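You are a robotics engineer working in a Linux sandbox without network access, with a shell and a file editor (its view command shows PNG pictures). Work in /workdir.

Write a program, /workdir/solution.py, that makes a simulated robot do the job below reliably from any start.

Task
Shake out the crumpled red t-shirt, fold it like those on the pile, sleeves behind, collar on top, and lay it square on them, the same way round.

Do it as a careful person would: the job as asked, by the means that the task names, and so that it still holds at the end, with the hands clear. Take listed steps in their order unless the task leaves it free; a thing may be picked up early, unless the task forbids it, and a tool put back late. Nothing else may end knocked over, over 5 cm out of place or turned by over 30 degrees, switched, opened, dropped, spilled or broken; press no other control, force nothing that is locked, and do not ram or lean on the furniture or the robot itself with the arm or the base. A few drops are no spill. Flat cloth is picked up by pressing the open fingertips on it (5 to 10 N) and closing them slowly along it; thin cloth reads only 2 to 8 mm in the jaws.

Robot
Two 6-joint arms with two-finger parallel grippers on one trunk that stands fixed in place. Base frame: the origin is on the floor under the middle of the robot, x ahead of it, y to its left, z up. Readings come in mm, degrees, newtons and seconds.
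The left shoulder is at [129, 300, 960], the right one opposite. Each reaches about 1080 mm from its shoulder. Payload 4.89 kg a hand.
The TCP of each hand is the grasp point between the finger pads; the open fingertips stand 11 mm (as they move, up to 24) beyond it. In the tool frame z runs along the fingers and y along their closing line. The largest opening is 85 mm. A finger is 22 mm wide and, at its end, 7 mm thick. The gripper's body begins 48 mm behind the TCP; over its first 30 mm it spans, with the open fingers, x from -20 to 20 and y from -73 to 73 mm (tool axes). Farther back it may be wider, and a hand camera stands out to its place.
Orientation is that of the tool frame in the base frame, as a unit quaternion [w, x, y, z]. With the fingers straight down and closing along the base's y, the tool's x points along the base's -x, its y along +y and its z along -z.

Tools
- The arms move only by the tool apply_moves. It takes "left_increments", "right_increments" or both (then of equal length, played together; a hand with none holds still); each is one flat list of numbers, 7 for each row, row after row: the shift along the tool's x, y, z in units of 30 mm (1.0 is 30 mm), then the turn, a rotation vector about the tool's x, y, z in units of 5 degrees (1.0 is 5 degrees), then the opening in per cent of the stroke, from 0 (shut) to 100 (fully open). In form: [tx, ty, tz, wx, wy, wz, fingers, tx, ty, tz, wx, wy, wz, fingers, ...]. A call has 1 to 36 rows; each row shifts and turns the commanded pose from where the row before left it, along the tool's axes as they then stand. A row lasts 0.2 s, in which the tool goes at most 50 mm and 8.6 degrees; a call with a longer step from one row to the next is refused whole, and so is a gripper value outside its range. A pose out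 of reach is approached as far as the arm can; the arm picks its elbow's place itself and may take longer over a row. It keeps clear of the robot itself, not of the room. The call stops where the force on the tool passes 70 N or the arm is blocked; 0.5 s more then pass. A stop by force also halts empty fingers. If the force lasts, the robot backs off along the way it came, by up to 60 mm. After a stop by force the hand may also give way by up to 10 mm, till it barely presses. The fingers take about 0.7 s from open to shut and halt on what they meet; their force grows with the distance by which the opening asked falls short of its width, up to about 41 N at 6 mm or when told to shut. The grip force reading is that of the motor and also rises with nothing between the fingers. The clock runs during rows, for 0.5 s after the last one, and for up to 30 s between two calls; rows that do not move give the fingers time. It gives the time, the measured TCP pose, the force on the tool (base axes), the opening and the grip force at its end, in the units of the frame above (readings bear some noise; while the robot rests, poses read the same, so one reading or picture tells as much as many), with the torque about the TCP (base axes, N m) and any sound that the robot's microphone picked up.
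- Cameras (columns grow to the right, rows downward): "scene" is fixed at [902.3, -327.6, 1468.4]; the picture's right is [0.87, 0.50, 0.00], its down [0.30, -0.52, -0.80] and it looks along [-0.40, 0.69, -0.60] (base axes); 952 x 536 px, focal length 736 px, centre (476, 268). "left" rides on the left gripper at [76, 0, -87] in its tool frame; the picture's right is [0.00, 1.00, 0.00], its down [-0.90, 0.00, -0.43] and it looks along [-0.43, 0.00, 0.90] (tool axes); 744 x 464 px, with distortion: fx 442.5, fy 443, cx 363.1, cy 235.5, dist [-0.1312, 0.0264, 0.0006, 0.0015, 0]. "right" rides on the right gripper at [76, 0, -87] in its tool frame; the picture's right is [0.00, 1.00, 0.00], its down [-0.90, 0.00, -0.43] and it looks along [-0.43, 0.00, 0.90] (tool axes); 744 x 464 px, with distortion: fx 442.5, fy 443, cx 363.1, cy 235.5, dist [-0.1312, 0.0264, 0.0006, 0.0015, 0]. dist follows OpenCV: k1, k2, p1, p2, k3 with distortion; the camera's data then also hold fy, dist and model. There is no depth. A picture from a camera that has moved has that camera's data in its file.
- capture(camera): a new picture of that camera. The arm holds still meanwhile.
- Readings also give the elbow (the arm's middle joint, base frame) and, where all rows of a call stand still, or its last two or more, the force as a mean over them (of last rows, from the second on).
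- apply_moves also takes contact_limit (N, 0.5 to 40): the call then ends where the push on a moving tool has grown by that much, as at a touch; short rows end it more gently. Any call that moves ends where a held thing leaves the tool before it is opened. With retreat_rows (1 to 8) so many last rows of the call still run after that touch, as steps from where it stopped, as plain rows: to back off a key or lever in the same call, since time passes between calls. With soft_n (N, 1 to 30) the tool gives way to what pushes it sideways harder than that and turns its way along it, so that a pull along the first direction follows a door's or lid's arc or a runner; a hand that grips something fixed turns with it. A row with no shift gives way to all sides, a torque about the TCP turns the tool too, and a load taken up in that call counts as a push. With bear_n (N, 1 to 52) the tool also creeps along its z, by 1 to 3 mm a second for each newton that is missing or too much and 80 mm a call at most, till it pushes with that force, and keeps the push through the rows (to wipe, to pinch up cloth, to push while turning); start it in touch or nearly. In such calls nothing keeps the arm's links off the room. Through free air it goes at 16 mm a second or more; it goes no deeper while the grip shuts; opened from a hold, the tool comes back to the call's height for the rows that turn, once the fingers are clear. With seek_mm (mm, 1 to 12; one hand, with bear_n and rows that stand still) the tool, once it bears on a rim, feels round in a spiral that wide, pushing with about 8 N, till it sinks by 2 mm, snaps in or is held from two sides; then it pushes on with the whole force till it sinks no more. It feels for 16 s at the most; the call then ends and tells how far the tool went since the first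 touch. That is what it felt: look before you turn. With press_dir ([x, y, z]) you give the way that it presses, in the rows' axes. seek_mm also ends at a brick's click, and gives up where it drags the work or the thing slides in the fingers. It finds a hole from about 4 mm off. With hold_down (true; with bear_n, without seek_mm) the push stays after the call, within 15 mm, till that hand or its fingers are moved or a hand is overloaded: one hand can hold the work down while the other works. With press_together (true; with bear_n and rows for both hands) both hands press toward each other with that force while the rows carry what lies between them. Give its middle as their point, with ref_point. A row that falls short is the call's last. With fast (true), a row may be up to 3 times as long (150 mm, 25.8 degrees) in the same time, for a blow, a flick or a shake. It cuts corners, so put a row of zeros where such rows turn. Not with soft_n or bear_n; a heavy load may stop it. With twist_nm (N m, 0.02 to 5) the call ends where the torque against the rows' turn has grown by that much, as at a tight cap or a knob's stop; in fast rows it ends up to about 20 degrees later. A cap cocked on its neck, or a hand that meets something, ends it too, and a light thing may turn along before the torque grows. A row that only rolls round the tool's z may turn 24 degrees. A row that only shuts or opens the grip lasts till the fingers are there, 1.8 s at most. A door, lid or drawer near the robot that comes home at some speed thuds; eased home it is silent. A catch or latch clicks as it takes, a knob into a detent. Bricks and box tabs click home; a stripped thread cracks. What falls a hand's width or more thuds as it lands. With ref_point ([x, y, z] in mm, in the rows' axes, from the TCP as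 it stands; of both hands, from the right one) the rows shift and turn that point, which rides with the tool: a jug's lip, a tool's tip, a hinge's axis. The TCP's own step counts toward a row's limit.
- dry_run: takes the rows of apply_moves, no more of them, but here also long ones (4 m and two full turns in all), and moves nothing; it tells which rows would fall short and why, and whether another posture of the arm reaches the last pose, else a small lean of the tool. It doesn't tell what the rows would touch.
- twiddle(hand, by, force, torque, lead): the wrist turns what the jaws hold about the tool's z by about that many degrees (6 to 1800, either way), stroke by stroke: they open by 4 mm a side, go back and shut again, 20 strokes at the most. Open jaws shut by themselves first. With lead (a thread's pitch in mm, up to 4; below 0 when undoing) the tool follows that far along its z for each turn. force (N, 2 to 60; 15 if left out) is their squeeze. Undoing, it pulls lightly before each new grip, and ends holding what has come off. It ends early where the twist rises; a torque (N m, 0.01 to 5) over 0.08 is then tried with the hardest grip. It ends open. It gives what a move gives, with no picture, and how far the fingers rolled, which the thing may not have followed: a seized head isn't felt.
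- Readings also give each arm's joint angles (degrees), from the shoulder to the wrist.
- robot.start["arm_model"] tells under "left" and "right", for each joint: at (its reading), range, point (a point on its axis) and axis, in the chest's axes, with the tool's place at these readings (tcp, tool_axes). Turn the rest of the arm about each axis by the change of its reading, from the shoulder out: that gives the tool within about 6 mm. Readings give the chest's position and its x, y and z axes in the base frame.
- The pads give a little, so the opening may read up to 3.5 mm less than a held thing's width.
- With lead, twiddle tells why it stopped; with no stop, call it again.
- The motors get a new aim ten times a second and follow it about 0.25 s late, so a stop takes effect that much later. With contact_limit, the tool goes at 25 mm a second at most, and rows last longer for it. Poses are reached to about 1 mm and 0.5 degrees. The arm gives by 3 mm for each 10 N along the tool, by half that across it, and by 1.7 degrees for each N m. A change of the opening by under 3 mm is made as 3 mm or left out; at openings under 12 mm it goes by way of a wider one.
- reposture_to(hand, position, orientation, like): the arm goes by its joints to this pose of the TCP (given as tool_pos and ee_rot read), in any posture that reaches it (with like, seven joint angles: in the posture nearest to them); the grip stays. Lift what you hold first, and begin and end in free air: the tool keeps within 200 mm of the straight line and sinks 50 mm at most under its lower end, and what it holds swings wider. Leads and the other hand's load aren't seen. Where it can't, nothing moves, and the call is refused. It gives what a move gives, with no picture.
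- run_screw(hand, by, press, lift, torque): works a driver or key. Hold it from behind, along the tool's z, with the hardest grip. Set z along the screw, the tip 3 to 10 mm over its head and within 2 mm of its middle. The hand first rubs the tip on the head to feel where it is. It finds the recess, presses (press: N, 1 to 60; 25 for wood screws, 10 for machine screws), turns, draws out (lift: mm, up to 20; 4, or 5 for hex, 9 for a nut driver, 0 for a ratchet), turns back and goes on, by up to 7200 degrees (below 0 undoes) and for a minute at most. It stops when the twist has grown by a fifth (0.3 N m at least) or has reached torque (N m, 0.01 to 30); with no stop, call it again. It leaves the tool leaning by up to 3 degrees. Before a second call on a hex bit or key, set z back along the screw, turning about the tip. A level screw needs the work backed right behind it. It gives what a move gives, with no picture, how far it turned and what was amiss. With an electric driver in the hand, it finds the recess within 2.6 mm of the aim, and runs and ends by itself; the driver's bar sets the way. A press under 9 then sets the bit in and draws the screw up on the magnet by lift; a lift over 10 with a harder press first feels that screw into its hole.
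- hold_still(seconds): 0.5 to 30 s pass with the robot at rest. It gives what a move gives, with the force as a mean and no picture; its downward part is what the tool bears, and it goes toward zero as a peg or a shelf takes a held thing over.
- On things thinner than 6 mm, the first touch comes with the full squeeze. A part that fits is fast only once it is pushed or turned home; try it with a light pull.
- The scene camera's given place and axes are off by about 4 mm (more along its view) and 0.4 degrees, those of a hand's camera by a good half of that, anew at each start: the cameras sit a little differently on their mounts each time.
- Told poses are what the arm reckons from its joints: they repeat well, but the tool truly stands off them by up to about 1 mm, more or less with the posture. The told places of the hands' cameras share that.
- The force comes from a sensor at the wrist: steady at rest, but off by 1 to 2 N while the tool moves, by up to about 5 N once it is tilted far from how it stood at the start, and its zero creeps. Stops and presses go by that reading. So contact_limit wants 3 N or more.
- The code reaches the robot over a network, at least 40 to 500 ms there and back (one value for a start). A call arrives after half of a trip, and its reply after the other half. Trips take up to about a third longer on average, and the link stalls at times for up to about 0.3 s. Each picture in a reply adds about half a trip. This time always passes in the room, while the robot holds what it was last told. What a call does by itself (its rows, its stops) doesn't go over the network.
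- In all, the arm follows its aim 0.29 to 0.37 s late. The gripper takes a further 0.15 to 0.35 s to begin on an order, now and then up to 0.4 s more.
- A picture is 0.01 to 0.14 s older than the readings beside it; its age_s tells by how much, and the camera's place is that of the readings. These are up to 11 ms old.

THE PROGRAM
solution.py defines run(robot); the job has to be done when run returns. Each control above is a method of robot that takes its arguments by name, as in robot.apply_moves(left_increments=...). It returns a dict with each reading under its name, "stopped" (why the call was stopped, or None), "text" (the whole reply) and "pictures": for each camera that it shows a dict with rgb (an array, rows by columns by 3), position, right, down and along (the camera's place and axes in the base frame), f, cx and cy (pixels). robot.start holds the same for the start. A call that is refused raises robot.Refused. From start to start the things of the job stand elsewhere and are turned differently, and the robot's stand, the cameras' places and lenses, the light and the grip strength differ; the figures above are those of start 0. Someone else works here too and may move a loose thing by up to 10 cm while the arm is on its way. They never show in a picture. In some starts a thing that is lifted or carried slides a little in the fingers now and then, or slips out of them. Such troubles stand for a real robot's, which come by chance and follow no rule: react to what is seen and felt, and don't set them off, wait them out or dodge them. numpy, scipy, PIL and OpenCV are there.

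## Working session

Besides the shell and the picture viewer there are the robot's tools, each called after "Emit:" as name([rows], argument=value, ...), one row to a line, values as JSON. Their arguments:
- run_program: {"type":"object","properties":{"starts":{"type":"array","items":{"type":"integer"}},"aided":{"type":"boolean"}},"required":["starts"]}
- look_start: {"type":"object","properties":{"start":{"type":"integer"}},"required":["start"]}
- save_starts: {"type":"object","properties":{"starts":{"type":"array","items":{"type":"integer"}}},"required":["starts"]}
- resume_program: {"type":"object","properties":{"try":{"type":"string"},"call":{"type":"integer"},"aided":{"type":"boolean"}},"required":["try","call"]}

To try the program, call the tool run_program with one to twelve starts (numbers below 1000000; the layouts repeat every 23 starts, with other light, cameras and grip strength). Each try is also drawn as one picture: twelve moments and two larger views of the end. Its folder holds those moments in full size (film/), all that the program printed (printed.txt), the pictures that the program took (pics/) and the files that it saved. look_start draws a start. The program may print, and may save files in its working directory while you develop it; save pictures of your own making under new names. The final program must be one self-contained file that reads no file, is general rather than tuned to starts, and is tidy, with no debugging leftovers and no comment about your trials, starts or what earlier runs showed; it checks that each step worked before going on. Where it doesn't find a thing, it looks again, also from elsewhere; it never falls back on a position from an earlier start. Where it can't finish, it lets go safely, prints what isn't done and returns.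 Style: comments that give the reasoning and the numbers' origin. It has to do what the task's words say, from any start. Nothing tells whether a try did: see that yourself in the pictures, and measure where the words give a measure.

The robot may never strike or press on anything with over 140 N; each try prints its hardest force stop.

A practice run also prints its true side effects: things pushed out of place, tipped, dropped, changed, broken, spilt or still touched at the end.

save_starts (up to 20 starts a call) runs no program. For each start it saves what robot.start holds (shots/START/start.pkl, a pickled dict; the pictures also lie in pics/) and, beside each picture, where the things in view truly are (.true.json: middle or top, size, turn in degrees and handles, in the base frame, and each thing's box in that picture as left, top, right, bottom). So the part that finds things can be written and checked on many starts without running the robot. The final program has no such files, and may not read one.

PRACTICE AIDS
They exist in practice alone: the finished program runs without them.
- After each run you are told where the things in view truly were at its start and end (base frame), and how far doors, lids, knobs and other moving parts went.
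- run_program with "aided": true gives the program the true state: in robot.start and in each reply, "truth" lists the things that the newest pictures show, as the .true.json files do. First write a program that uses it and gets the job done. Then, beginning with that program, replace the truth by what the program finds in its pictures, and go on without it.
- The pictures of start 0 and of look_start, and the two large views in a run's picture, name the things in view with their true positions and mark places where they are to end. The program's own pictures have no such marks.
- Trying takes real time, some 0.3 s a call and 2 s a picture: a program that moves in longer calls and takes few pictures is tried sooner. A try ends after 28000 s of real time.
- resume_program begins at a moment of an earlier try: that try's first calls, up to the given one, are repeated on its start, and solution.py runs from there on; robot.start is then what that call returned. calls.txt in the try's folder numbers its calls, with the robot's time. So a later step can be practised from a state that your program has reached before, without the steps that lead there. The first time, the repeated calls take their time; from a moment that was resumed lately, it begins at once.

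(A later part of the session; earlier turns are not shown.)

```bash
cd /workdir && ls && wc -l solution.py sol/*.py dev/e5.py && cat dev/e5.py
```

```text
dev
out
pics
runs
shots
sol
solution.py
start0
  724 solution.py
  270 sol/a_motion.py
   96 sol/b_vision.py
  323 dev/e5.py
 1413 total

TABLE = 740.0
HALF_WIDTH, LENGTH, SLEEVE = 225.0, 672.0, 357.0
DOWN = wish(z=-0.3 * EZ)
ACROSS = wish(y=1.5 * EY, z=-0.3 * EZ)


def looking(azimuth=0.0, tilt=0.0, roll=0.0):
    return 3 * frame(azimuth, tilt, roll)


def fit_line(points):
    vx, vy, x0, y0 = cv2.fitLine(points.astype(np.float32), cv2.DIST_HUBER, 2.0, 0.01, 0.01).ravel().astype(float)
    direction = np.array([vx, vy]) * np.sign((points[-1] - points[0]) @ [vx, vy])
    return np.array([x0, y0]), direction, np.percentile(abs((points - [x0, y0]) @ [-vy, vx]), 90)


def left_of(direction):
    return np.array([-direction[1], direction[0]])


def crossing(mask, origin, direction, reach=750.0):
    run = np.arange(-reach, reach, 1.0)
    inside = run[largest(lookup(mask, origin + np.outer(run, direction)))]
    return (inside[0], inside[-1]) if len(inside) else (0.0, 0.0)


class Job:
    def __init__(self, robot, v):
        self.robot, self.v = robot, v
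        self.arms = Arms(robot)
        self.ideal = robot.robot.ideal if type(robot.robot).__name__ == 'Fake' else (lambda *a: 0)

    def clearance(self, balls):
        x, y, z = np.moveaxis(balls, -1, 0)
        over_pile = (abs(x - self.pile[0]) < 186 + BALL_RADII) & (abs(y - self.pile[1]) < 143 + BALL_RADII)
        below = np.where(over_pile, 779.0, np.where(x > self.front - BALL_RADII, TABLE, 0.0))
        gaps = np.minimum(self.wall - y, self.back - x) - 25
        gaps[:, :-2] = np.minimum(gaps, z - below - 5)[:, :-2]
        return (gaps - BALL_RADII).min(1)

    def view(self, **places):
        ways = {}
        for h, p in places.items():
            self.arms.opening[h] = STROKE
            ways[h] = [Way(p if len(p) == 3 else at(p, 1290), looking())]
        self.arms.move(**ways)
        return [self.arms.picture(h) for h in places]

    def survey(self):
        pictures = self.view(left=(650, 300), right=(630, -200))
        red, bare = map_of(pictures, TABLE)
        top = largest(morph(red | bare, cv2.MORPH_OPEN, 60))
        rows, columns = np.flatnonzero(top.sum(1) > 150), np.flatnonzero(top.sum(0) > 100)
        self.front, self.back, self.wall = MAP_X[rows[0]], MAP_X[rows[-1]], MAP_Y[columns[-1]]
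        red, _ = map_of(pictures[1:], 775)
        m = largest(morph(red & (MAP[..., 1] < self.wall - 860), cv2.MORPH_OPEN, 100))
        lo, hi = MAP[m].min(0), MAP[m].max(0)
        self.pile = np.array([lo[0] + 189, (lo[1] + hi[1]) / 2])
        note("room", self.front, self.back, self.wall, self.pile, lo, hi)
        self.arms.clearance = self.clearance

    def pinch(self, spots, opening=42.0, thick=3.3):
        arms, v = self.arms, self.v
        for attempt in range(2):
            ways = {}
            for h, (xy, wishes) in spots.items():
                arms.opening[h] = opening
                ways[h] = [Way(at(xy, TABLE + 80), wishes), Way(at(xy, TABLE + 16), 2 * wishes, 40, level=True)][attempt:]
            arms.move(**ways)
            for h in spots:
                if not arms.shift({h: np.outer(-3.0 * np.arange(1, 8), EZ)}, contact_limit=4):
                    raise Setback("no touch")
            jaws = np.array([1, 0.7, 0.35, 0]) * opening
            shifts = {}
            for h in spots:
                axes = arms.axes(h)
                note("   pinch", h, arms.tip(h), "z", axes[:, 2] * 100, "x", axes[:, 0] * 100)
                shifts[h] = np.outer(-v["press"] - attempt + (tip_reach(opening) - tip_reach(jaws)) * axes[2, 2], EZ)
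            arms.shift(shifts, jaws)
            arms.holding |= set(spots)
            spots = {h: spot for h, spot in spots.items() if arms.width(h) < thick}
            if not spots or attempt:
                break
            arms.holding -= set(spots)
            arms.shift({h: [0.1 * EZ, 0.2 * EZ, 1.5 * EZ, 10 * EZ] for h in spots}, [opening * 0.4, opening * 0.8, opening, opening])
            opening += 8
        arms.check_hold()

    def let_go(self, hands, opening=40.0):
        arms = self.arms
        arms.holding -= set(hands)
        shifts = {}
        for h in hands:
            back = -arms.axes(h)[:, 2]
            lift = EZ * abs(arms.axes(h)[2, 1]) * opening / 2
            shifts[h] = [lift / 2, lift, lift + 0.1 * EZ, lift + 25 * back + 3 * EZ, lift + 60 * back + 20 * EZ]
        arms.shift(shifts, [opening / 2] + [opening] * 4)

    def shake(self, hands, way=-90 * EZ, times=2):
        self.arms.shift({h: [way, way, 0 * way, 0 * way] * times for h in hands})

    def carry(self, path, middle, span, wishes=ACROSS, rise=0.0, **options):
        """path rows: x, z, step"""
        return self.arms.move(**{h: [Way((p[0], middle + SIDE[h] * span / 2, p[1] + SIDE[h] * rise / 2), wishes + (p[3] if len(p) > 3 else 0), p[2]) for p in path] for h in HANDS}, **options)

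    def span(self):
        return np.linalg.norm(self.arms.tip("left") - self.arms.tip("right"))

    def tighten(self, longest, force=4, slack=12):
        arms = self.arms
        more = unit(arms.tip("left") - arms.tip("right")) * (longest - self.span()) / 2
        arms.shift({h: np.outer(np.arange(1, 21) / 20, SIDE[h] * more) for h in HANDS}, contact_limit=force)
        note("taut", self.span())
        return self.span() - slack

    def truth(self):
        t = self.robot.truth
        return np.array(t["own_corners"], float), np.array(t["neck"], float)

    def cloth(self, pictures, height=TABLE + 3):
        red, bare = map_of(pictures, height)
        return largest(red & (MAP[..., 1] > self.pile[1] + 158) & (MAP[..., 0] > self.front - 20))

    def corner(self, h, p, inward):
        close = np.cross(EZ, at(inward, 0))
        close *= np.sign(close @ np.cross(EZ, at(p, 0) - BASE[h]))
        return {h: (p[:2], wish(y=close, z=-0.5 * EZ))}

    def take_first_corner(self):
        oc, _ = self.truth(); c = np.array(self.robot.truth["centre"])
        inward = heading(np.degrees(np.arctan2(*(c - oc[0])[1::-1])) + 51)
        self.pinch(self.corner("left", oc[0] + 17 * inward, inward))

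    def take_second_corner(self):
        arms, v = self.arms, self.v
        arms.opening["right"] = STROKE
        top = np.array([760, self.pile[1] + 440, 1600])
        way = unit(at(top - BASE["right"], 0))
        w = wish(z=3 * way, x=-2 * EZ)
        target = top - v["depth"] * EZ
        arms.move(left=[Way(arms.tip("left") + [-20, 0, 150], step=70), Way(top, step=100)], right=[Way(arms.tip("right")), Way(target - 330 * way + 60 * EZ, w)])
        self.shake(["left"], times=1)
        arms.picture("right")
        arms.move(right=[Way(target - 150 * way, w), Way(target + 25 * way, w, 60)])
        arms.shift({"right": [EZ * 0.1, EZ * 0.2]}, [30, 0])
        arms.holding.add("right")
        arms.check_hold()
        span = self.span() - 15
        for attempt in range(2):
            mid = self.pile[1] + 630 - span / 2
            self.carry([(700, 1380, 80)], mid, span)
            self.shake(HANDS, -70 * EZ, 1)
            self.carry([(610, 1260, 70), (620, 1170, 45), (1020, 810, 45)], mid, span)
            self.let_go(["right"], 50)
            self.ideal(1, mid)
            border = outline(self.cloth(self.view(right=(620, self.pile[1] + 260, 1230))))
            oc, _ = self.truth()
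            cs = corners_of(border)
            tip, inward, angle = min(cs, key=lambda c: np.linalg.norm(c[0] - oc[1, :2]))
            note("B", tip, angle, oc[1], "dist", np.linalg.norm(tip - arms.tip("left")[:2]))
            if np.linalg.norm(tip - oc[1, :2]) < 30:
                break
            tip, inward, angle = min([c for c in cs if c[0][0] > 600], key=lambda c: c[0][0])
            self.pinch(self.corner("right", tip + 32 * inward, inward))
            span = self.span()
        else:
            raise Setback("no B")
        self.pinch(self.corner("right", tip + v["bin"] * inward, inward))

    def shake_out(self):
        arms, v = self.arms, self.v
        mid = min(self.pile[1] + 420, 200)
        arms.move(**{h: [Way(arms.tip(h) + [0, 0, 120], step=70), Way((750, mid + SIDE[h] * 180, 1480), ACROSS, 90)] for h in HANDS})
        span = self.tighten(470)
        self.carry([(750, 1480, 40)], mid, span)
        self.shake(HANDS, -v["shake"] * EX)
        down = TABLE + LENGTH - 10
        self.carry([(635, down + 50, 60), (635, down + 40, 60), (1005, down - 330, 50)], mid, span)
        self.let_go(["right"])
        self.ideal(2, mid)
        cloth = self.cloth(self.view(right=(580, mid - 40, 1080)))
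        near = MAP[cloth]
        neck = near[near[:, 0] < near[:, 0].min() + 45].mean(0)
        border = outline(cloth)
        i = np.where(border[:, 0] < neck[0] + 110, abs(np.linalg.norm(border - neck, axis=1) - v["neck"]) + 1e3 * (border[:, 1] < neck[1]), 1e4).argmin()
        along = unit(border[(i + 10) % len(border)] - border[i - 10])
        note("neck", neck, self.truth()[1], "edge", border[i])
        self.pinch({"right": (border[i] + 15 * left_of(along), wish(x=at(along, 0) * 1.2, z=-0.5 * EZ))})

    def lay_on_side(self):
        arms, v = self.arms, self.v
        span, mid, rise = 580, self.pile[1] + 550, v["rise"]
        arms.move(left=[Way(arms.tip("left") + [-40, 40, 60], DOWN, 70), Way((760, mid + span / 2, 1360 + rise / 2), ACROSS, 90)],
                  right=[Way(arms.tip("right") + [20, -20, 140], DOWN, 70), Way((760, mid - span / 2, 1360 - rise / 2), DOWN, 90)])
        span = self.tighten(710)
        flat = np.sqrt(span ** 2 - rise ** 2)
        wishes = {"left": wish(y=0.7 * EY, z=-0.3 * EZ), "right": DOWN}
        def go(*poses):
            arms.move(**{h: [Way((p[i], mid + SIDE[h] * np.sqrt(span ** 2 - (p[0] - p[1]) ** 2 - p[3] ** 2) / 2, p[2] + SIDE[h] * p[3] / 2), wishes[h], p[4]) for p in poses] for i, h in enumerate(HANDS)})
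        go((760, 760, 1360, rise, 40))
        self.shake(HANDS, -v["shake"] * EX, v["times"])
        arms.picture("scene")
        far = 1000
        while not arms.reaches("right", Way((far + 6, mid - span / 2, 785))): far -= 5
        x, z = v["edge"]
        go((x, x, 1340, rise, 70), (x, x, z, rise, 50), (x, x, z - 2, rise, 50), (far + 70, far, 790, 10, 45))
        self.let_go(HANDS)
        self.ideal(3, mid)

    def fold_sides(self):
        arms, v = self.arms, self.v
        mid = self.pile[1] + 550
        cloth = self.cloth(self.view(left=(640, mid + 170, 1270), right=(630, mid - 230, 1200)))
        oc, neck = self.truth()
        cells = MAP[cloth]
        hem = cells[:, 1].max()
        ys = np.arange(hem - 330, hem - 70, 4.0)
        seam = np.array([[cells[abs(cells[:, 1] - y) < 1.5, 0].min(), y] for y in ys])
        point, down, wobble = fit_line(seam)
        across = -left_of(down)
        origin = point + across * (HALF_WIDTH - 143)
        top, bottom = crossing(cloth, origin, down)
        corner = crossing(cloth, point + 25 * across, down)[1]
        note("side", point, oc[1], "down", down * 100, "length", bottom - top, "wobble", wobble, "corner", bottom - corner)
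        if not 590 < bottom - top < 680 or wobble > 10:
            raise Setback("side")
        p2, p1 = origin + (bottom - v["jin"]) * down, origin + (top + v["jin"]) * down
        w = wish(x=-1.5 * at(down, 0), z=-EZ)
        self.pinch({"left": (p2, w), "right": (p1, w)}, v["jop"])
        span = self.span() - 10
        mid = self.pile[1] + 143 + 30 + 40 + v["jin"] + span / 2
        ridge = v["jop"] / 2
        line = wish(x=-1.5 * EY, z=-0.3 * EZ)
        near = 630.0
        turn, fall = 286 - ridge + v["extra"], 143 + SLEEVE - ridge
        x0 = near + 286 - (SLEEVE - 143)
        arms.move(**{h: [Way(arms.tip(h) + [20, 0, 130], line, 45), Way((800, mid + SIDE[h] * span / 2, TABLE + fall + 90), line, 70)] for h in HANDS})
        span = self.tighten(span + 70, 3, v["jslack"])
        self.carry([(800, TABLE + fall + 90, 40)], mid, span, line)
        self.shake(HANDS, v["jshake"], 2)
        arms.picture("scene")
        lean = wish(z=2 * unit(1.3 * EX - EZ))
        s = v["step"]
        self.carry([(x0 - 30, TABLE + fall + 40, 40), (x0 - 30, TABLE + fall + 35, 40), (x0 - 30, TABLE + fall + 30, 40), (near + 286, TABLE + turn, s), (near + 286, TABLE + turn, s), (near + 286, TABLE + turn, s),
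                    (near + ridge + 45, TABLE + 55, s, lean), (near + ridge, TABLE + 18, 25, lean)], mid, span, line)
        self.let_go(HANDS, 30)
        self.ideal(4, mid)

    def fold_onto_pile(self):
        arms, v = self.arms, self.v
        mid = self.pile[1] + 530
        cloth = self.cloth(self.view(left=(650, mid + 130, 1270), right=(640, mid - 290, 1150)), TABLE + 6)
        cells = MAP[cloth]
        ys = np.arange(cells[:, 1].min() + 80, cells[:, 1].max() - 30, 20.0)
        edges = np.array([[f(cells[abs(cells[:, 1] - y) < 1.5, 0]) for f in (np.min, np.max)] for y in ys])
        note("strip", cells.min(0), cells.max(0), edges.T)
        origin, down, _ = fit_line(np.c_[edges.mean(1), ys])
        across = -left_of(down)
        top = (cells @ down).min()
        middle = origin + down * (top + v["half"] - origin @ down)
        near, far = crossing(cloth, middle, across)
        note("length", np.percentile(cells @ down, 99.5) - top, "width", far - near, "middle", middle)
        if not 230 < far - near < 340: raise Setback("strip")
        pr, pl = middle + (near + v["hin"]) * across, middle + (far - v["hin"]) * across
        w = wish(x=-1.5 * at(across, 0), z=-EZ)
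        self.pinch({"left": (pl, w), "right": (pr, w)}, v["hop"], 3.6)
        span = self.span() + 5
        ridge = v["hop"] / 2
        drop = v["half"] - ridge
        py, top = self.pile[1], 781.0
        far = self.pile[0] + 175
        def pose(c, a, step, extra=DOWN):
            return {h: Way(np.array(c) + SIDE[h] * span / 2 * heading(a), wish(x=-1.5 * heading(a)) + extra, step) for h in HANDS}
        def go(poses):
            arms.move(**{h: [p[h] for p in poses] for h in HANDS})
        c = (pl + pr) / 2
        high = top + drop + 45
        a0 = np.degrees(np.arctan2(across[1], across[0]))
        go([pose(at(c, 860), a0, 40), pose(at(c - [0, 50], high), a0 + 10, 55)])
        arms.picture("scene")
        x = far + 10
        while x > far - 120 and not all(arms.reaches("left", Way((x, py + span / 2, top + drop + dz))) for dz in (22, -70)): x -= 4
        throw = (far + v["beyond"] - x) * v["gain"]
        note("touch", x, throw)
        go([pose((800, (c[1] + py) / 2, high), 50, 60), pose((x - throw - 40, py, high), 90, 60), pose((x, py, top + drop + 22), 90, 40)])
        arms.shift({h: [-throw * EX * k for k in (0.2, 0.4, 0.6, 0.8, 1, 1, 1)] for h in HANDS})
        arms.picture("left")
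        arms.shift({h: [[throw / 2, 0, 0], [throw, 0, -3], [throw, 0, -18], [throw - 2, 0, -80], [throw - 6, 0, -95]] for h in HANDS})
        arms.picture("left"); arms.picture("right"); arms.picture("scene")
        end = far - v["half"] + ridge + 5
        lean = wish(z=2 * unit(1.5 * EX - EZ))
        go([pose((end + 50, py, top + 62), 90, v["step"], lean), pose((end, py, top + 22), 90, 25, lean)])
        arms.picture("right")
        self.let_go(HANDS, 30)
        self.view(left=(620, py + 420, 1200), right=(700, py, 1150))
        arms.picture("scene")

BASEV = dict(depth=660, shake=90, times=2, step=45, bin=30, neck=105, rise=30, edge=(545, 1150), jin=24, jop=42, press=1.3, jslack=8, jshake=-60 * EX,
             extra=5, half=362, hin=24, hop=48, beyond=25, gain=1.0)
VARS = {758: {}, 773: dict(rise=-20, shake=120, edge=(560, 1230), jop=52, hop=60, press=2.0, jshake=-50 * EZ),
        760: dict(rise=80, shake=110, times=3, step=34, extra=-5, hin=18, hop=54, press=1.6),
        799: dict(), 789: dict(), 743: dict(rise=0, edge=(520, 1100), gain=1.1, jin=30)}
STAGES = ["survey", "take_first_corner", "take_second_corner", "shake_out", "lay_on_side", "fold_sides", "fold_onto_pile"]

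def run(robot):
    robot = Logged(robot)
    stages = STAGES
    if robot.start["t"] > 5:
        job = Job(robot, {**BASEV})
        job.front, job.back, job.wall, job.pile = 590, 1290, 698, np.array([851.0, -333.0])
        job.arms.clearance = job.clearance
        stages = STAGES[5:]
    else:
        c = robot.truth["centre"][0]
        job = Job(robot, {**BASEV, **VARS[min(VARS, key=lambda k: abs(k - c))]})
    note(job.v)
    try:
        for stage in stages:
            getattr(job, stage)()
    except Exception:
        note(traceback.format_exc())
        for c in ("scene", "left", "right"): robot.capture(camera=c)
```

```bash
cd /workdir && cat sol/a_motion.py sol/b_vision.py dev/log.py
```

```text
import numpy as np
import cv2
from scipy import ndimage, optimize, spatial
from scipy.spatial.transform import Rotation

HANDS = ("left", "right")
SIDE = {"left": 1.0, "right": -1.0}
EX, EY, EZ = np.eye(3)


class Setback(Exception):
    """A step did not work. The shirt is put down and taken up anew."""


def unit(v):
    return np.asarray(v, float) / max(np.linalg.norm(v), 1e-9)


def heading(degrees):
    return np.array([np.cos(np.radians(degrees)), np.sin(np.radians(degrees)), 0.0])


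def at(xy, z):
    return np.array([xy[0], xy[1], z], float)


# ---------------------------------------------------------------------------------------------
# The arms. Lengths in mm, from robot.start["arm_model"].
# ---------------------------------------------------------------------------------------------

BASE = {hand: np.array([60.0, 420.0 * SIDE[hand], 960.0]) for hand in HANDS}
UPPER_ARM, FOREARM, WRIST_OFFSET, WRIST_LINK, WRIST_TO_TCP = 425.0, 392.0, 134.0, 100.0, 242.0
TIP = 24.0  # the shut fingertips stand this far beyond the TCP; all paths are theirs
STROKE = 85.0


def frame(azimuth, tilt, roll):
    """Tool axes with the fingers leaning by tilt from straight down towards azimuth."""
    angles = np.stack(np.broadcast_arrays(azimuth, 180.0 - np.asarray(tilt), roll), -1)
    return Rotation.from_euler("ZYZ", angles, degrees=True).as_matrix()


def tip_reach(opening):
    """How far the fingertips stand beyond the TCP: they swing back as the jaws open."""
    return 24.4 - 13.4 * (abs(opening - 12.0) / 73.0) ** 2.2


def _choices():
    grid = np.meshgrid(np.arange(-75, 76, 15), np.arange(10, 101, 10), np.arange(-180, 180, 15))
    upright = frame(0.0, 0.0, np.arange(-180, 180, 7.5))
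    return np.concatenate([upright, frame(*(g.ravel() for g in grid))])


# Orientations to choose from, with azimuths counted from the way the arm points.
CHOICES = _choices()
# Radii of the balls that arm_state() strings along an arm, from the shoulder to the fingers.
BALL_RADII = np.array([65.0] * 2 + [55.0] * 5 + [50.0] * 3 + [48.0] * 3 + [24.0] * 4 + [15.0] * 2)


def arm_state(hand, tip, axes):
    """Joint angles (rad), reach to spare and covering balls for each of the tool frames axes."""
    side, base = SIDE[hand], BASE[hand]
    x, y, z = axes[:, :, 0], axes[:, :, 1], axes[:, :, 2]
    tcp = tip - TIP * z
    wrist = tcp - WRIST_TO_TCP * z
    out = wrist - base
    radius = np.hypot(out[:, 0], out[:, 1])
    pan = np.arctan2(out[:, 1], out[:, 0]) + side * np.arcsin(WRIST_OFFSET / np.maximum(radius, WRIST_OFFSET))
    ahead = np.stack([np.cos(pan), np.sin(pan), 0 * pan], -1)
    inward = -side * np.cross(EZ, ahead)
    pitch = np.arctan2((z * ahead).sum(-1), -z[:, 2])
    link = ahead * np.cos(pitch)[:, None] + EZ * np.sin(pitch)[:, None]
    root = wrist - WRIST_LINK * link
    far, high = ((root - base) * ahead).sum(-1), root[:, 2] - base[2]
    span = np.hypot(far, high)
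    bend = np.arccos(np.clip((span ** 2 - UPPER_ARM ** 2 - FOREARM ** 2) / (2 * UPPER_ARM * FOREARM), -1, 1))
    lift = np.arctan2(far, high) - np.arctan2(FOREARM * np.sin(bend), UPPER_ARM + FOREARM * np.cos(bend))
    yaw = np.arcsin(np.clip((z * inward).sum(-1), -1, 1))
    roll = np.arctan2((y * link).sum(-1), -(x * link).sum(-1))
    elbow = base + UPPER_ARM * (ahead * np.sin(lift)[:, None] + EZ * np.cos(lift)[:, None])
    forearm_end = root - 127 * inward
    balls = [(base + elbow) / 2 + 138 * inward, elbow + 138 * inward]
    balls += [elbow + share * (forearm_end - elbow) for share in (0, 0.25, 0.5, 0.75, 1)]
    balls += [root - 165 * inward, root - 60 * inward, root, wrist, tcp - 175 * z, tcp - 115 * z]
    balls += [tcp - 87 * z + 76 * x, tcp - 100 * z - 50 * x, tcp - 60 * z + 40 * y, tcp - 60 * z - 40 * y]
    balls += [tcp - 25 * z, tcp + 5 * z]
    joints = np.stack([pan, lift, bend, pitch, yaw, roll], -1)
    return joints, UPPER_ARM + FOREARM - span, np.stack(balls, 1)


def wish(x=(0, 0, 0), y=(0, 0, 0), z=(0, 0, 0)):
    """Where the tool's axes should point; a vector's length says how much that matters."""
    return np.array([x, y, z], float).T


class Way:
    """A waypoint of the fingertips, reached at step mm a row (0.2 s).

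    With level, both fingertips have to stand equally high there, as for a pinch."""

    def __init__(self, point, wishes=wish(z=-0.3 * EZ), step=140.0, level=False):
        self.point, self.wishes, self.step, self.level = np.array(point, float), wishes, step, level


class Arms:
    """Moves the fingertips along given lines and picks tool orientations that make this possible.

    The shirt is as large as the space that both arms share, so most poses are reached only with
    the tool leaning the right way, and the forearms pass close to the wall and to each other."""

    def __init__(self, robot):
        self.robot = robot
        self.reading = robot.start
        self.aim = {hand: self.measured(hand) for hand in HANDS}
        self.opening = {hand: STROKE if self.width(hand) > 20 else 0.0 for hand in HANDS}
        self.holding = set()
        self.clearance = lambda balls: np.full(len(balls), np.inf)

    def measured(self, hand):
        w, x, y, z = self.reading[hand + "_ee_rot"]
        axes = Rotation.from_quat([x, y, z, w]).as_matrix()
        return np.array(self.reading[hand + "_tool_pos"]) + TIP * axes[:, 2], axes

    def width(self, hand):
        return self.reading[hand + "_width"]

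    def tip(self, hand):
        return self.aim[hand][0].copy()

    def axes(self, hand):
        return self.aim[hand][1]

    def balls(self, hand):
        return arm_state(hand, self.tip(hand), self.axes(hand)[None])[2][0]

    def rate(self, hand, way, other_balls):
        """The orientations worth trying at a waypoint, with their joints, balls and costs."""
        out = way.point - BASE[hand]
        axes = Rotation.from_euler("z", np.arctan2(out[1], out[0])).as_matrix() @ CHOICES
        if way.level:
            axes = axes[(abs(axes[:, 2, 1]) < 0.01) & (axes[:, 2, 2] < -0.6)]
        joints, spare, balls = arm_state(hand, way.point, axes)
        # Faults in mm or degrees: out of reach, wrist near its singularity (90) or roll limit (175),
        # elbow folded up, wrist over the arm's own base, too near the room.
        degrees = np.degrees(joints)
        fault = np.max([1 - spare, abs(degrees[:, 4]) - 62, abs(degrees[:, 5]) - 168, degrees[:, 2] - 145,
                        230 - np.hypot(*(balls[:, 10] - BASE[hand])[:, :2].T), -self.clearance(balls)], 0)
        keep = np.flatnonzero(fault <= max(0.0, np.sort(fault)[min(40, len(fault) - 1)]))
        axes, joints, spare, balls, fault = axes[keep], joints[keep], spare[keep], balls[keep], fault[keep]
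        gaps = spatial.distance.cdist(balls.reshape(-1, 3), other_balls) - BALL_RADII
        gap = (gaps.min(1).reshape(len(balls), -1) - BALL_RADII).min(1)
        fault = np.maximum(np.maximum(fault, 25 - gap), 0)
        cost = (np.linalg.norm(way.wishes, axis=0).sum() - (axes * way.wishes).sum((1, 2))
                + 0.5 * np.clip(1 - spare / 25, 0, 1) ** 2 + 0.5 * np.clip(1 - gap / 70, 0, 1) ** 2
                + 2 * (fault > 0) + 0.5 * fault)
        return axes, joints, balls, cost, fault

    def plan(self, hand, ways, other_balls):
        """The cheapest run of orientations along the waypoints, by dynamic programming."""
        weights = np.array([0.3, 0.3, 0.3, 1.0, 1.0, 0.8])
        before = arm_state(hand, self.tip(hand), self.axes(hand)[None])[0] * weights
        total, stages = np.zeros(1), []
        for way, obstacle in zip(ways, other_balls):
            axes, joints, balls, cost, fault = self.rate(hand, way, obstacle)
            alive = np.argsort(total)[:400]
            paths = spatial.distance.cdist(joints * weights, before[alive], "sqeuclidean") + total[alive]
            stages.append((axes, balls, fault, alive[paths.argmin(1)]))
            total, before = paths.min(1) + cost, joints * weights
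        index, run = total.argmin(), []
        for axes, balls, fault, parent in reversed(stages):
            run.append((axes[index], balls[index], fault[index]))
            index = parent[index]
        return run[::-1]

    def reaches(self, hand, way):
        return self.rate(hand, way, np.full((len(BALL_RADII), 3), 1e4))[4].min() == 0

    def move(self, left=(), right=(), **options):
        """Both hands pass their n-th waypoints together; a hand with fewer stays at its last."""
        given = {hand: list(ways) for hand, ways in zip(HANDS, (left, right)) if len(ways)}
        count = max(len(ways) for ways in given.values())
        fine = {hand: [] for hand in given}
        last = {hand: Way(self.tip(hand), ways[0].wishes) for hand, ways in given.items()}
        for n in range(count):
            goal = {hand: ways[min(n, len(ways) - 1)] for hand, ways in given.items()}
            # Pieces of 120 mm are short enough for what holds at their ends to hold between them.
            pieces = 1 + int(max(np.linalg.norm(goal[h].point - last[h].point) for h in given) // 120)
            for hand in given:
                a, b = last[hand], goal[hand]
                fine[hand] += [Way(a.point + s * (b.point - a.point), a.wishes + s * (b.wishes - a.wishes),
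                                   b.step, b.level and s == 1) for s in np.arange(1, pieces + 1) / pieces]
            last = goal
        length = len(next(iter(fine.values())))
        # An arm that is yet to be planned counts only with its fingertips.
        balls = {hand: [np.tile(way.point, (len(BALL_RADII), 1)) + 1e4 * (BALL_RADII > 20)[:, None]
                        for way in fine[hand]] if hand in given else [self.balls(hand)] * length
                 for hand in HANDS}
        runs = {}
        for hand in list(given) * len(given):
            if hand not in runs or max(fault for run in runs.values() for _, _, fault in run) > 0:
                other = HANDS[hand == "left"]
                runs[hand] = self.plan(hand, fine[hand], balls[other])
                balls[hand] = [placed for _, placed, _ in runs[hand]]
        self.fault = max(fault for run in runs.values() for _, _, fault in run)
        rows = {hand: [] for hand in given}
        here = {hand: self.aim[hand] for hand in given}
        for n in range(length):
            there = {hand: (fine[hand][n].point, runs[hand][n][0]) for hand in given}
            turn = {hand: Rotation.from_matrix(here[hand][1].T @ there[hand][1]).as_rotvec() for hand in given}
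            # A fast row may turn by 25.8 degrees; 20 leaves the wrist time to follow.
            steps = max(max(np.linalg.norm(there[h][0] - here[h][0]) / fine[h][n].step,
                            np.degrees(np.linalg.norm(turn[h])) / 20) for h in given)
            steps = max(1, int(np.ceil(steps - 1e-6)))
            for hand in given:
                (a, axes), b = here[hand], there[hand][0]
                rows[hand] += [(a + s * (b - a), axes @ Rotation.from_rotvec(s * turn[hand]).as_matrix(),
                                self.opening[hand]) for s in np.arange(1, steps + 1) / steps]
            here = there
        return self.play(rows, **options)

    def shift(self, shifts, openings=None, **options):
        """One row for each of a hand's shifts from where it stands now, without turning it."""
        rows = {}
        for hand, offsets in shifts.items():
            jaws = np.broadcast_to(self.opening[hand] if openings is None else openings, len(offsets))
            rows[hand] = [(self.tip(hand) + offset, self.axes(hand), jaw) for offset, jaw in zip(offsets, jaws)]
        return self.play(rows, **options)

    def play(self, rows, **options):
        """Runs rows of (fingertip point, tool axes, opening in mm). True if a touch ended them."""
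        for first in range(0, len(next(iter(rows.values()))), 36):
            call, fast = {}, False
            for hand, track in rows.items():
                increments = []
                for tip, axes, opening in track[first:first + 36]:
                    old_tip, old_axes = self.aim[hand]
                    step = old_axes.T @ (tip - TIP * axes[:, 2] - old_tip + TIP * old_axes[:, 2])
                    turn = Rotation.from_matrix(old_axes.T @ axes).as_rotvec(degrees=True)
                    fast |= np.linalg.norm(step) > 49.5 or np.linalg.norm(turn) > 8.5
                    increments += [*step / 30, *turn / 5, min(100.0, 100 * opening / STROKE)]
                    self.aim[hand], self.opening[hand] = (tip, axes), opening
                call[hand + "_increments"] = [round(float(v), 5) for v in increments]
            if fast:
                call["fast"] = True
            self.reading = self.robot.apply_moves(**call, **options)
            stopped = self.reading["stopped"]
            for hand in rows:
                if stopped or np.linalg.norm(self.measured(hand)[0] - self.tip(hand)) > 8:
                    self.aim[hand] = self.measured(hand)
            self.check_hold()
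            if stopped and "contact_limit" in options:
                return True
            if stopped:
                raise Setback(f"a move was stopped ({stopped})")
        return False

    def check_hold(self):
        # Empty jaws read 0.0 mm, two layers of this cloth 2.3 mm or more.
        lost = {hand for hand in self.holding if self.width(hand) < 0.6}
        self.holding -= lost
        if lost:
            raise Setback("the cloth slipped out of the " + " and ".join(sorted(lost)) + " hand")

    def rest(self, seconds):
        self.reading = self.robot.hold_still(seconds=seconds)
        self.check_hold()

    def picture(self, camera):
        return self.robot.capture(camera=camera)["pictures"][camera]


# ---------------------------------------------------------------------------------------------
# Seeing. Cloth that lies flat is measured on a map of the table, made from the hands' pictures.
# ---------------------------------------------------------------------------------------------

CELL = 2.0
MAP_X, MAP_Y = np.arange(400.0, 1400.0, CELL), np.arange(-700.0, 1000.0, CELL)
MAP = np.stack(np.meshgrid(MAP_X, MAP_Y, indexing="ij"), -1)


def project(picture, points):
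    """Pixel coordinates of points of the base frame; far outside for points not in view."""
    axes = np.array([picture[name] for name in ("right", "down", "along")])
    x, y, depth = np.moveaxis((np.asarray(points) - picture["position"]) @ axes.T, -1, 0)
    x, y = x / np.maximum(depth, 1e-3), y / np.maximum(depth, 1e-3)
    r2 = np.minimum(x * x + y * y, 2.0)
    k1, k2, p1, p2, k3 = picture.get("dist", np.zeros(5))
    radial = 1 + r2 * (k1 + r2 * (k2 + r2 * k3))
    u = picture["cx"] + picture["f"] * (x * radial + 2 * p1 * x * y + p2 * (r2 + 2 * x * x))
    v = picture["cy"] + picture.get("fy", picture["f"]) * (y * radial + p1 * (r2 + 2 * y * y) + 2 * p2 * x * y)
    return np.where((r2 < 2.0)[..., None], np.stack([u, v], -1), -1e4).astype(np.float32)


def colours(picture, points):
    """The picture's colours at a 2-D array of points; black where it shows none."""
    image = cv2.GaussianBlur(np.asarray(picture["rgb"], np.float32), (0, 0), 0.7)
    return cv2.remap(image, project(picture, points), None, cv2.INTER_LINEAR)


def redness(rgb):
    """About 0.5 on the shirts, in light and shade, 0.05 on walls and floor, -0.2 on the table."""
    return (rgb[..., 0] - (rgb[..., 1] + rgb[..., 2]) / 2) / (rgb[..., 0] + 20.0) * 0.85


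def is_red(rgb):
    return (redness(rgb) > 0.2) & (rgb[..., 2] > 0.7 * rgb[..., 1])


def is_table(rgb):
    """Blueness is judged against the table's own in this picture: the cameras' casts differ."""
    blueness = (rgb[..., 2] - rgb[..., 0]) / (rgb[..., 2] + rgb[..., 0] + 10.0)
    seen = (rgb.sum(-1) > 0) & ~is_red(rgb)
    own = np.percentile(blueness[seen], 85) if seen.any() else 1.0
    return seen & (blueness > own - 0.085)


def disc(diameter):
    cells = 2 * int(diameter / CELL / 2) + 1
    return cv2.getStructuringElement(cv2.MORPH_ELLIPSE, (cells, cells))


def morph(mask, operation, diameter):
    return cv2.morphologyEx(mask.astype(np.uint8), operation, disc(diameter)).astype(bool)


def largest(mask):
    labels, count = ndimage.label(mask)
    return labels == 1 + np.bincount(labels.ravel())[1:].argmax() if count else mask


def outline(mask):
    """The border of the mask's largest part in mm, a point every 2 mm, anticlockwise."""
    contour = max(cv2.findContours(mask.astype(np.uint8), cv2.RETR_EXTERNAL, cv2.CHAIN_APPROX_NONE)[0], key=len)
    points = ndimage.gaussian_filter1d(MAP[contour[:, 0, 1], contour[:, 0, 0]], 1.0, axis=0, mode="wrap")
    run = np.r_[0, np.cumsum(np.linalg.norm(np.diff(points, axis=0), axis=1))]
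    points = np.stack([np.interp(np.arange(0, run[-1], 2.0), run, column) for column in points.T], -1)
    return points if cv2.contourArea(points.astype(np.float32), True) > 0 else points[::-1]


def lookup(layer, points, order=0):
    cells = np.moveaxis((np.asarray(points)[..., :2] - MAP[0, 0]) / CELL, -1, 0)
    return ndimage.map_coordinates(layer, cells, order=order, mode="nearest")


def map_of(pictures, height):
    """Where the plane at this height shows red, and where bare table. The rest is hidden or beyond.

    A heap's sides spread over the table differently in each picture, so a place counts as red
    only if no picture shows the table there."""
    points = np.concatenate([MAP, np.full(MAP.shape[:2] + (1,), height)], -1)
    views = [colours(picture, points) for picture in pictures]
    bare = np.any([morph(is_table(view), cv2.MORPH_OPEN, 6) for view in views], 0)
    red = np.any([is_red(view) for view in views], 0) & ~bare
    return morph(morph(red, cv2.MORPH_CLOSE, 6), cv2.MORPH_OPEN, 6), bare


def corners_of(border, span=36.0):
    """The outline's convex corners, sharpest first, as (tip, direction into the cloth, angle)."""
    shift = int(span / 2)
    ahead, behind = np.roll(border, -shift, 0) - border, np.roll(border, shift, 0) - border
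    first = np.arctan2(ahead[:, 1], ahead[:, 0])
    angle = (np.arctan2(behind[:, 1], behind[:, 0]) - first) % (2 * np.pi)
    peaks = np.flatnonzero((angle == ndimage.minimum_filter1d(angle, shift, mode="wrap")) & (angle < 2.6))
    return [(border[i], heading(np.degrees(first[i] + angle[i] / 2))[:2], np.degrees(angle[i]))
            for i in peaks[np.argsort(angle[peaks])]]


import time, traceback, builtins
LOG = open("log.txt", "w"); T0 = time.time()
def note(*a):
    LOG.write(" ".join(np.array2string(v.round(), separator=",", max_line_width=999).replace(" ", "").replace(".", "").replace("\n", "") if isinstance(v, np.ndarray) else str(v) for v in a) + "\n"); LOG.flush()
class Logged:
    def __init__(s, robot):
        s.robot, s.start, s.Refused, s.n, s.truth = robot, robot.start, robot.Refused, 0, None
        s.keep(robot.start)
    def keep(s, r):
        for t in r.get("truth") or []:
            if t["name"] == "red t-shirt": s.truth = t; return True
    def who(s):
        return "/".join(f.name for f in traceback.extract_stack() if f.filename.endswith("solution.py") and f.name not in ("who", "show", "apply_moves", "hold_still", "play", "move", "shift", "run", "<module>", "capture", "picture", "<listcomp>", "do"))
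    def show(s, r, n):
        s.n += 1
        extra = [l for l in r["text"].split("\n") if l and not any(k in l for k in ("_pos", "_rot", "_force", "mean force", "torque", "width", "joint angles", "elbow", "chest", "allow a turn")) and not l.startswith("t:")]
        note(f"[{s.n} t={r['t']} r={time.time()-T0:.0f} n={n}]", s.who(), *[v for h in HANDS for v in (h[0].upper(), np.array(r[h + '_tool_pos']), r[h + '_width'], np.array(r[h + '_contact_force']))], r["stopped"] or "", *extra)
        return r
    def apply_moves(s, **k):
        return s.show(s.robot.apply_moves(**k), len(k.get("left_increments") or k["right_increments"]) // 7)
    def hold_still(s, **k):
        return s.show(s.robot.hold_still(**k), 0)
    def capture(s, **k):
        r = s.robot.capture(**k); s.n += 1
        if s.keep(r): note(f"  {s.n} pic", k["camera"], np.array(s.truth["own_corners"]), np.array(s.truth["neck"]), s.truth.get("lies_open"), s.truth.get("top_z"), np.array(s.truth.get("corners", [0])))
        else: note(f"  {s.n} pic", k["camera"])
        return r
_move = Arms.move
def move(self, *a, **k):
    self.fault = 0
    try: return _move(self, *a, **k)
    finally:
        if self.fault > 0: note("   FAULT", round(self.fault, 1))
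Arms.move = move
```

```bash
cd /workdir && cat sol/a_motion.py sol/b_vision.py dev/log.py dev/e5.py > solution.py
```

```text
(no output)
```

Emit:
run_program(starts=[0,1,3], aided=true)

```text
start 0: the program ran to its end; ended at 130 s after 48 calls; force stops 0; side effects: none; picture: runs/012_start0/film.png
truly, at the start (base frame, mm): red t-shirt middle [758.0, 295.0, 774.0], its own corners (two of the hem, then the upper outer ends) [[867.0, 195.0, 742.0], [879.0, 365.0, 742.0], [770.0, 276.0, 777.0], [700.0, 189.0, 789.0]], the middle of its top edge [769.0, 349.0, 802.0], 15% lying open; folded red t-shirt middle [851.0, -233.0, 769.0], turned -89.0 degrees; folded red t-shirt middle [857.0, -228.0, 749.0], turned -91.0 degrees
truly, at the end (base frame, mm): red t-shirt middle [907.0, 285.0, 747.0], its own corners (two of the hem, then the upper outer ends) [[1037.0, 649.0, 742.0], [894.0, 563.0, 741.0], [585.0, 127.0, 743.0], [840.0, 172.0, 750.0]], the middle of its top edge [935.0, -33.0, 742.0], 63% lying open

start 1: the program ran to its end; ended at 189 s after 79 calls; force stops 0; side effects: none; picture: runs/012_start1/film.png
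truly, at the start (base frame, mm): red t-shirt middle [773.0, 256.0, 774.0], its own corners (two of the hem, then the upper outer ends) [[853.0, 131.0, 742.0], [909.0, 291.0, 742.0], [780.0, 234.0, 777.0], [690.0, 169.0, 790.0]], the middle of its top edge [799.0, 305.0, 802.0], 15% lying open
truly, at the end (base frame, mm): red t-shirt middle [856.0, -220.0, 794.0], its own corners (two of the hem, then the upper outer ends) [[1010.0, -136.0, 782.0], [940.0, -340.0, 783.0], [969.0, -338.0, 783.0], [991.0, -178.0, 783.0]], the middle of its top edge [1037.0, -164.0, 784.0], 32% lying open; folded red t-shirt middle [851.0, -232.0, 769.0], turned -89.0 degrees; folded red t-shirt middle [857.0, -228.0, 749.0], turned -91.0 degrees

start 3: the program ran to its end; ended at 195 s after 79 calls; force stops 0; side effects: none; picture: runs/012_start3/film.png
truly, at the start (base frame, mm): red t-shirt middle [760.0, 278.0, 774.0], its own corners (two of the hem, then the upper outer ends) [[894.0, 215.0, 742.0], [856.0, 380.0, 742.0], [777.0, 263.0, 777.0], [736.0, 160.0, 790.0]], the middle of its top edge [755.0, 333.0, 802.0], 15% lying open
truly, at the end (base frame, mm): red t-shirt middle [863.0, -210.0, 792.0], its own corners (two of the hem, then the upper outer ends) [[1006.0, -105.0, 773.0], [979.0, -377.0, 768.0], [967.0, -324.0, 787.0], [995.0, -138.0, 791.0]], the middle of its top edge [1019.0, -184.0, 781.0], 33% lying open; folded red t-shirt middle [851.0, -233.0, 769.0], turned -89.0 degrees; folded red t-shirt middle [857.0, -228.0, 749.0], turned -91.0 degrees
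```

Emit:
resume_program(try="011_start8", call=35, aided=true)

```text
start 8: the program ran to its end; ended at 186 s after 42 calls; force stops 0; side effects: none; picture: runs/013_start8/film.png
truly, at the start (base frame, mm): red t-shirt middle [789.0, 181.0, 774.0], its own corners (two of the hem, then the upper outer ends) [[841.0, 43.0, 742.0], [930.0, 188.0, 742.0], [791.0, 159.0, 777.0], [690.0, 114.0, 790.0]], the middle of its top edge [824.0, 224.0, 802.0], 15% lying open; folded red t-shirt middle [851.0, -333.0, 769.0], turned -89.0 degrees
truly, at the end (base frame, mm): red t-shirt middle [838.0, -336.0, 792.0], its own corners (two of the hem, then the upper outer ends) [[977.0, -281.0, 786.0], [955.0, -483.0, 754.0], [952.0, -406.0, 789.0], [934.0, -311.0, 786.0]], the middle of its top edge [1016.0, -314.0, 781.0], 32% lying open; folded red t-shirt middle [851.0, -333.0, 769.0], turned -89.0 degrees; folded red t-shirt middle [857.0, -328.0, 749.0], turned -91.0 degrees
```

```bash
ls -lt /workdir/runs | head
```

```text
total 160
drwxr-xr-x 4 agent agent 4096 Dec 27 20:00 013_start8
drwxr-xr-x 4 agent agent 4096 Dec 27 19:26 012_start3
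drwxr-xr-x 4 agent agent 4096 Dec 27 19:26 012_start1
drwxr-xr-x 4 agent agent 4096 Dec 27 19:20 012_start0
drwxr-xr-x 4 agent agent 4096 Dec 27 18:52 011_start7
drwxr-xr-x 4 agent agent 4096 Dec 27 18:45 011_start0
drwxr-xr-x 4 agent agent 4096 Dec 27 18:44 011_start3
drwxr-xr-x 4 agent agent 4096 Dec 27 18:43 011_start8
drwxr-xr-x 4 agent agent 4096 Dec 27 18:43 011_start20
```

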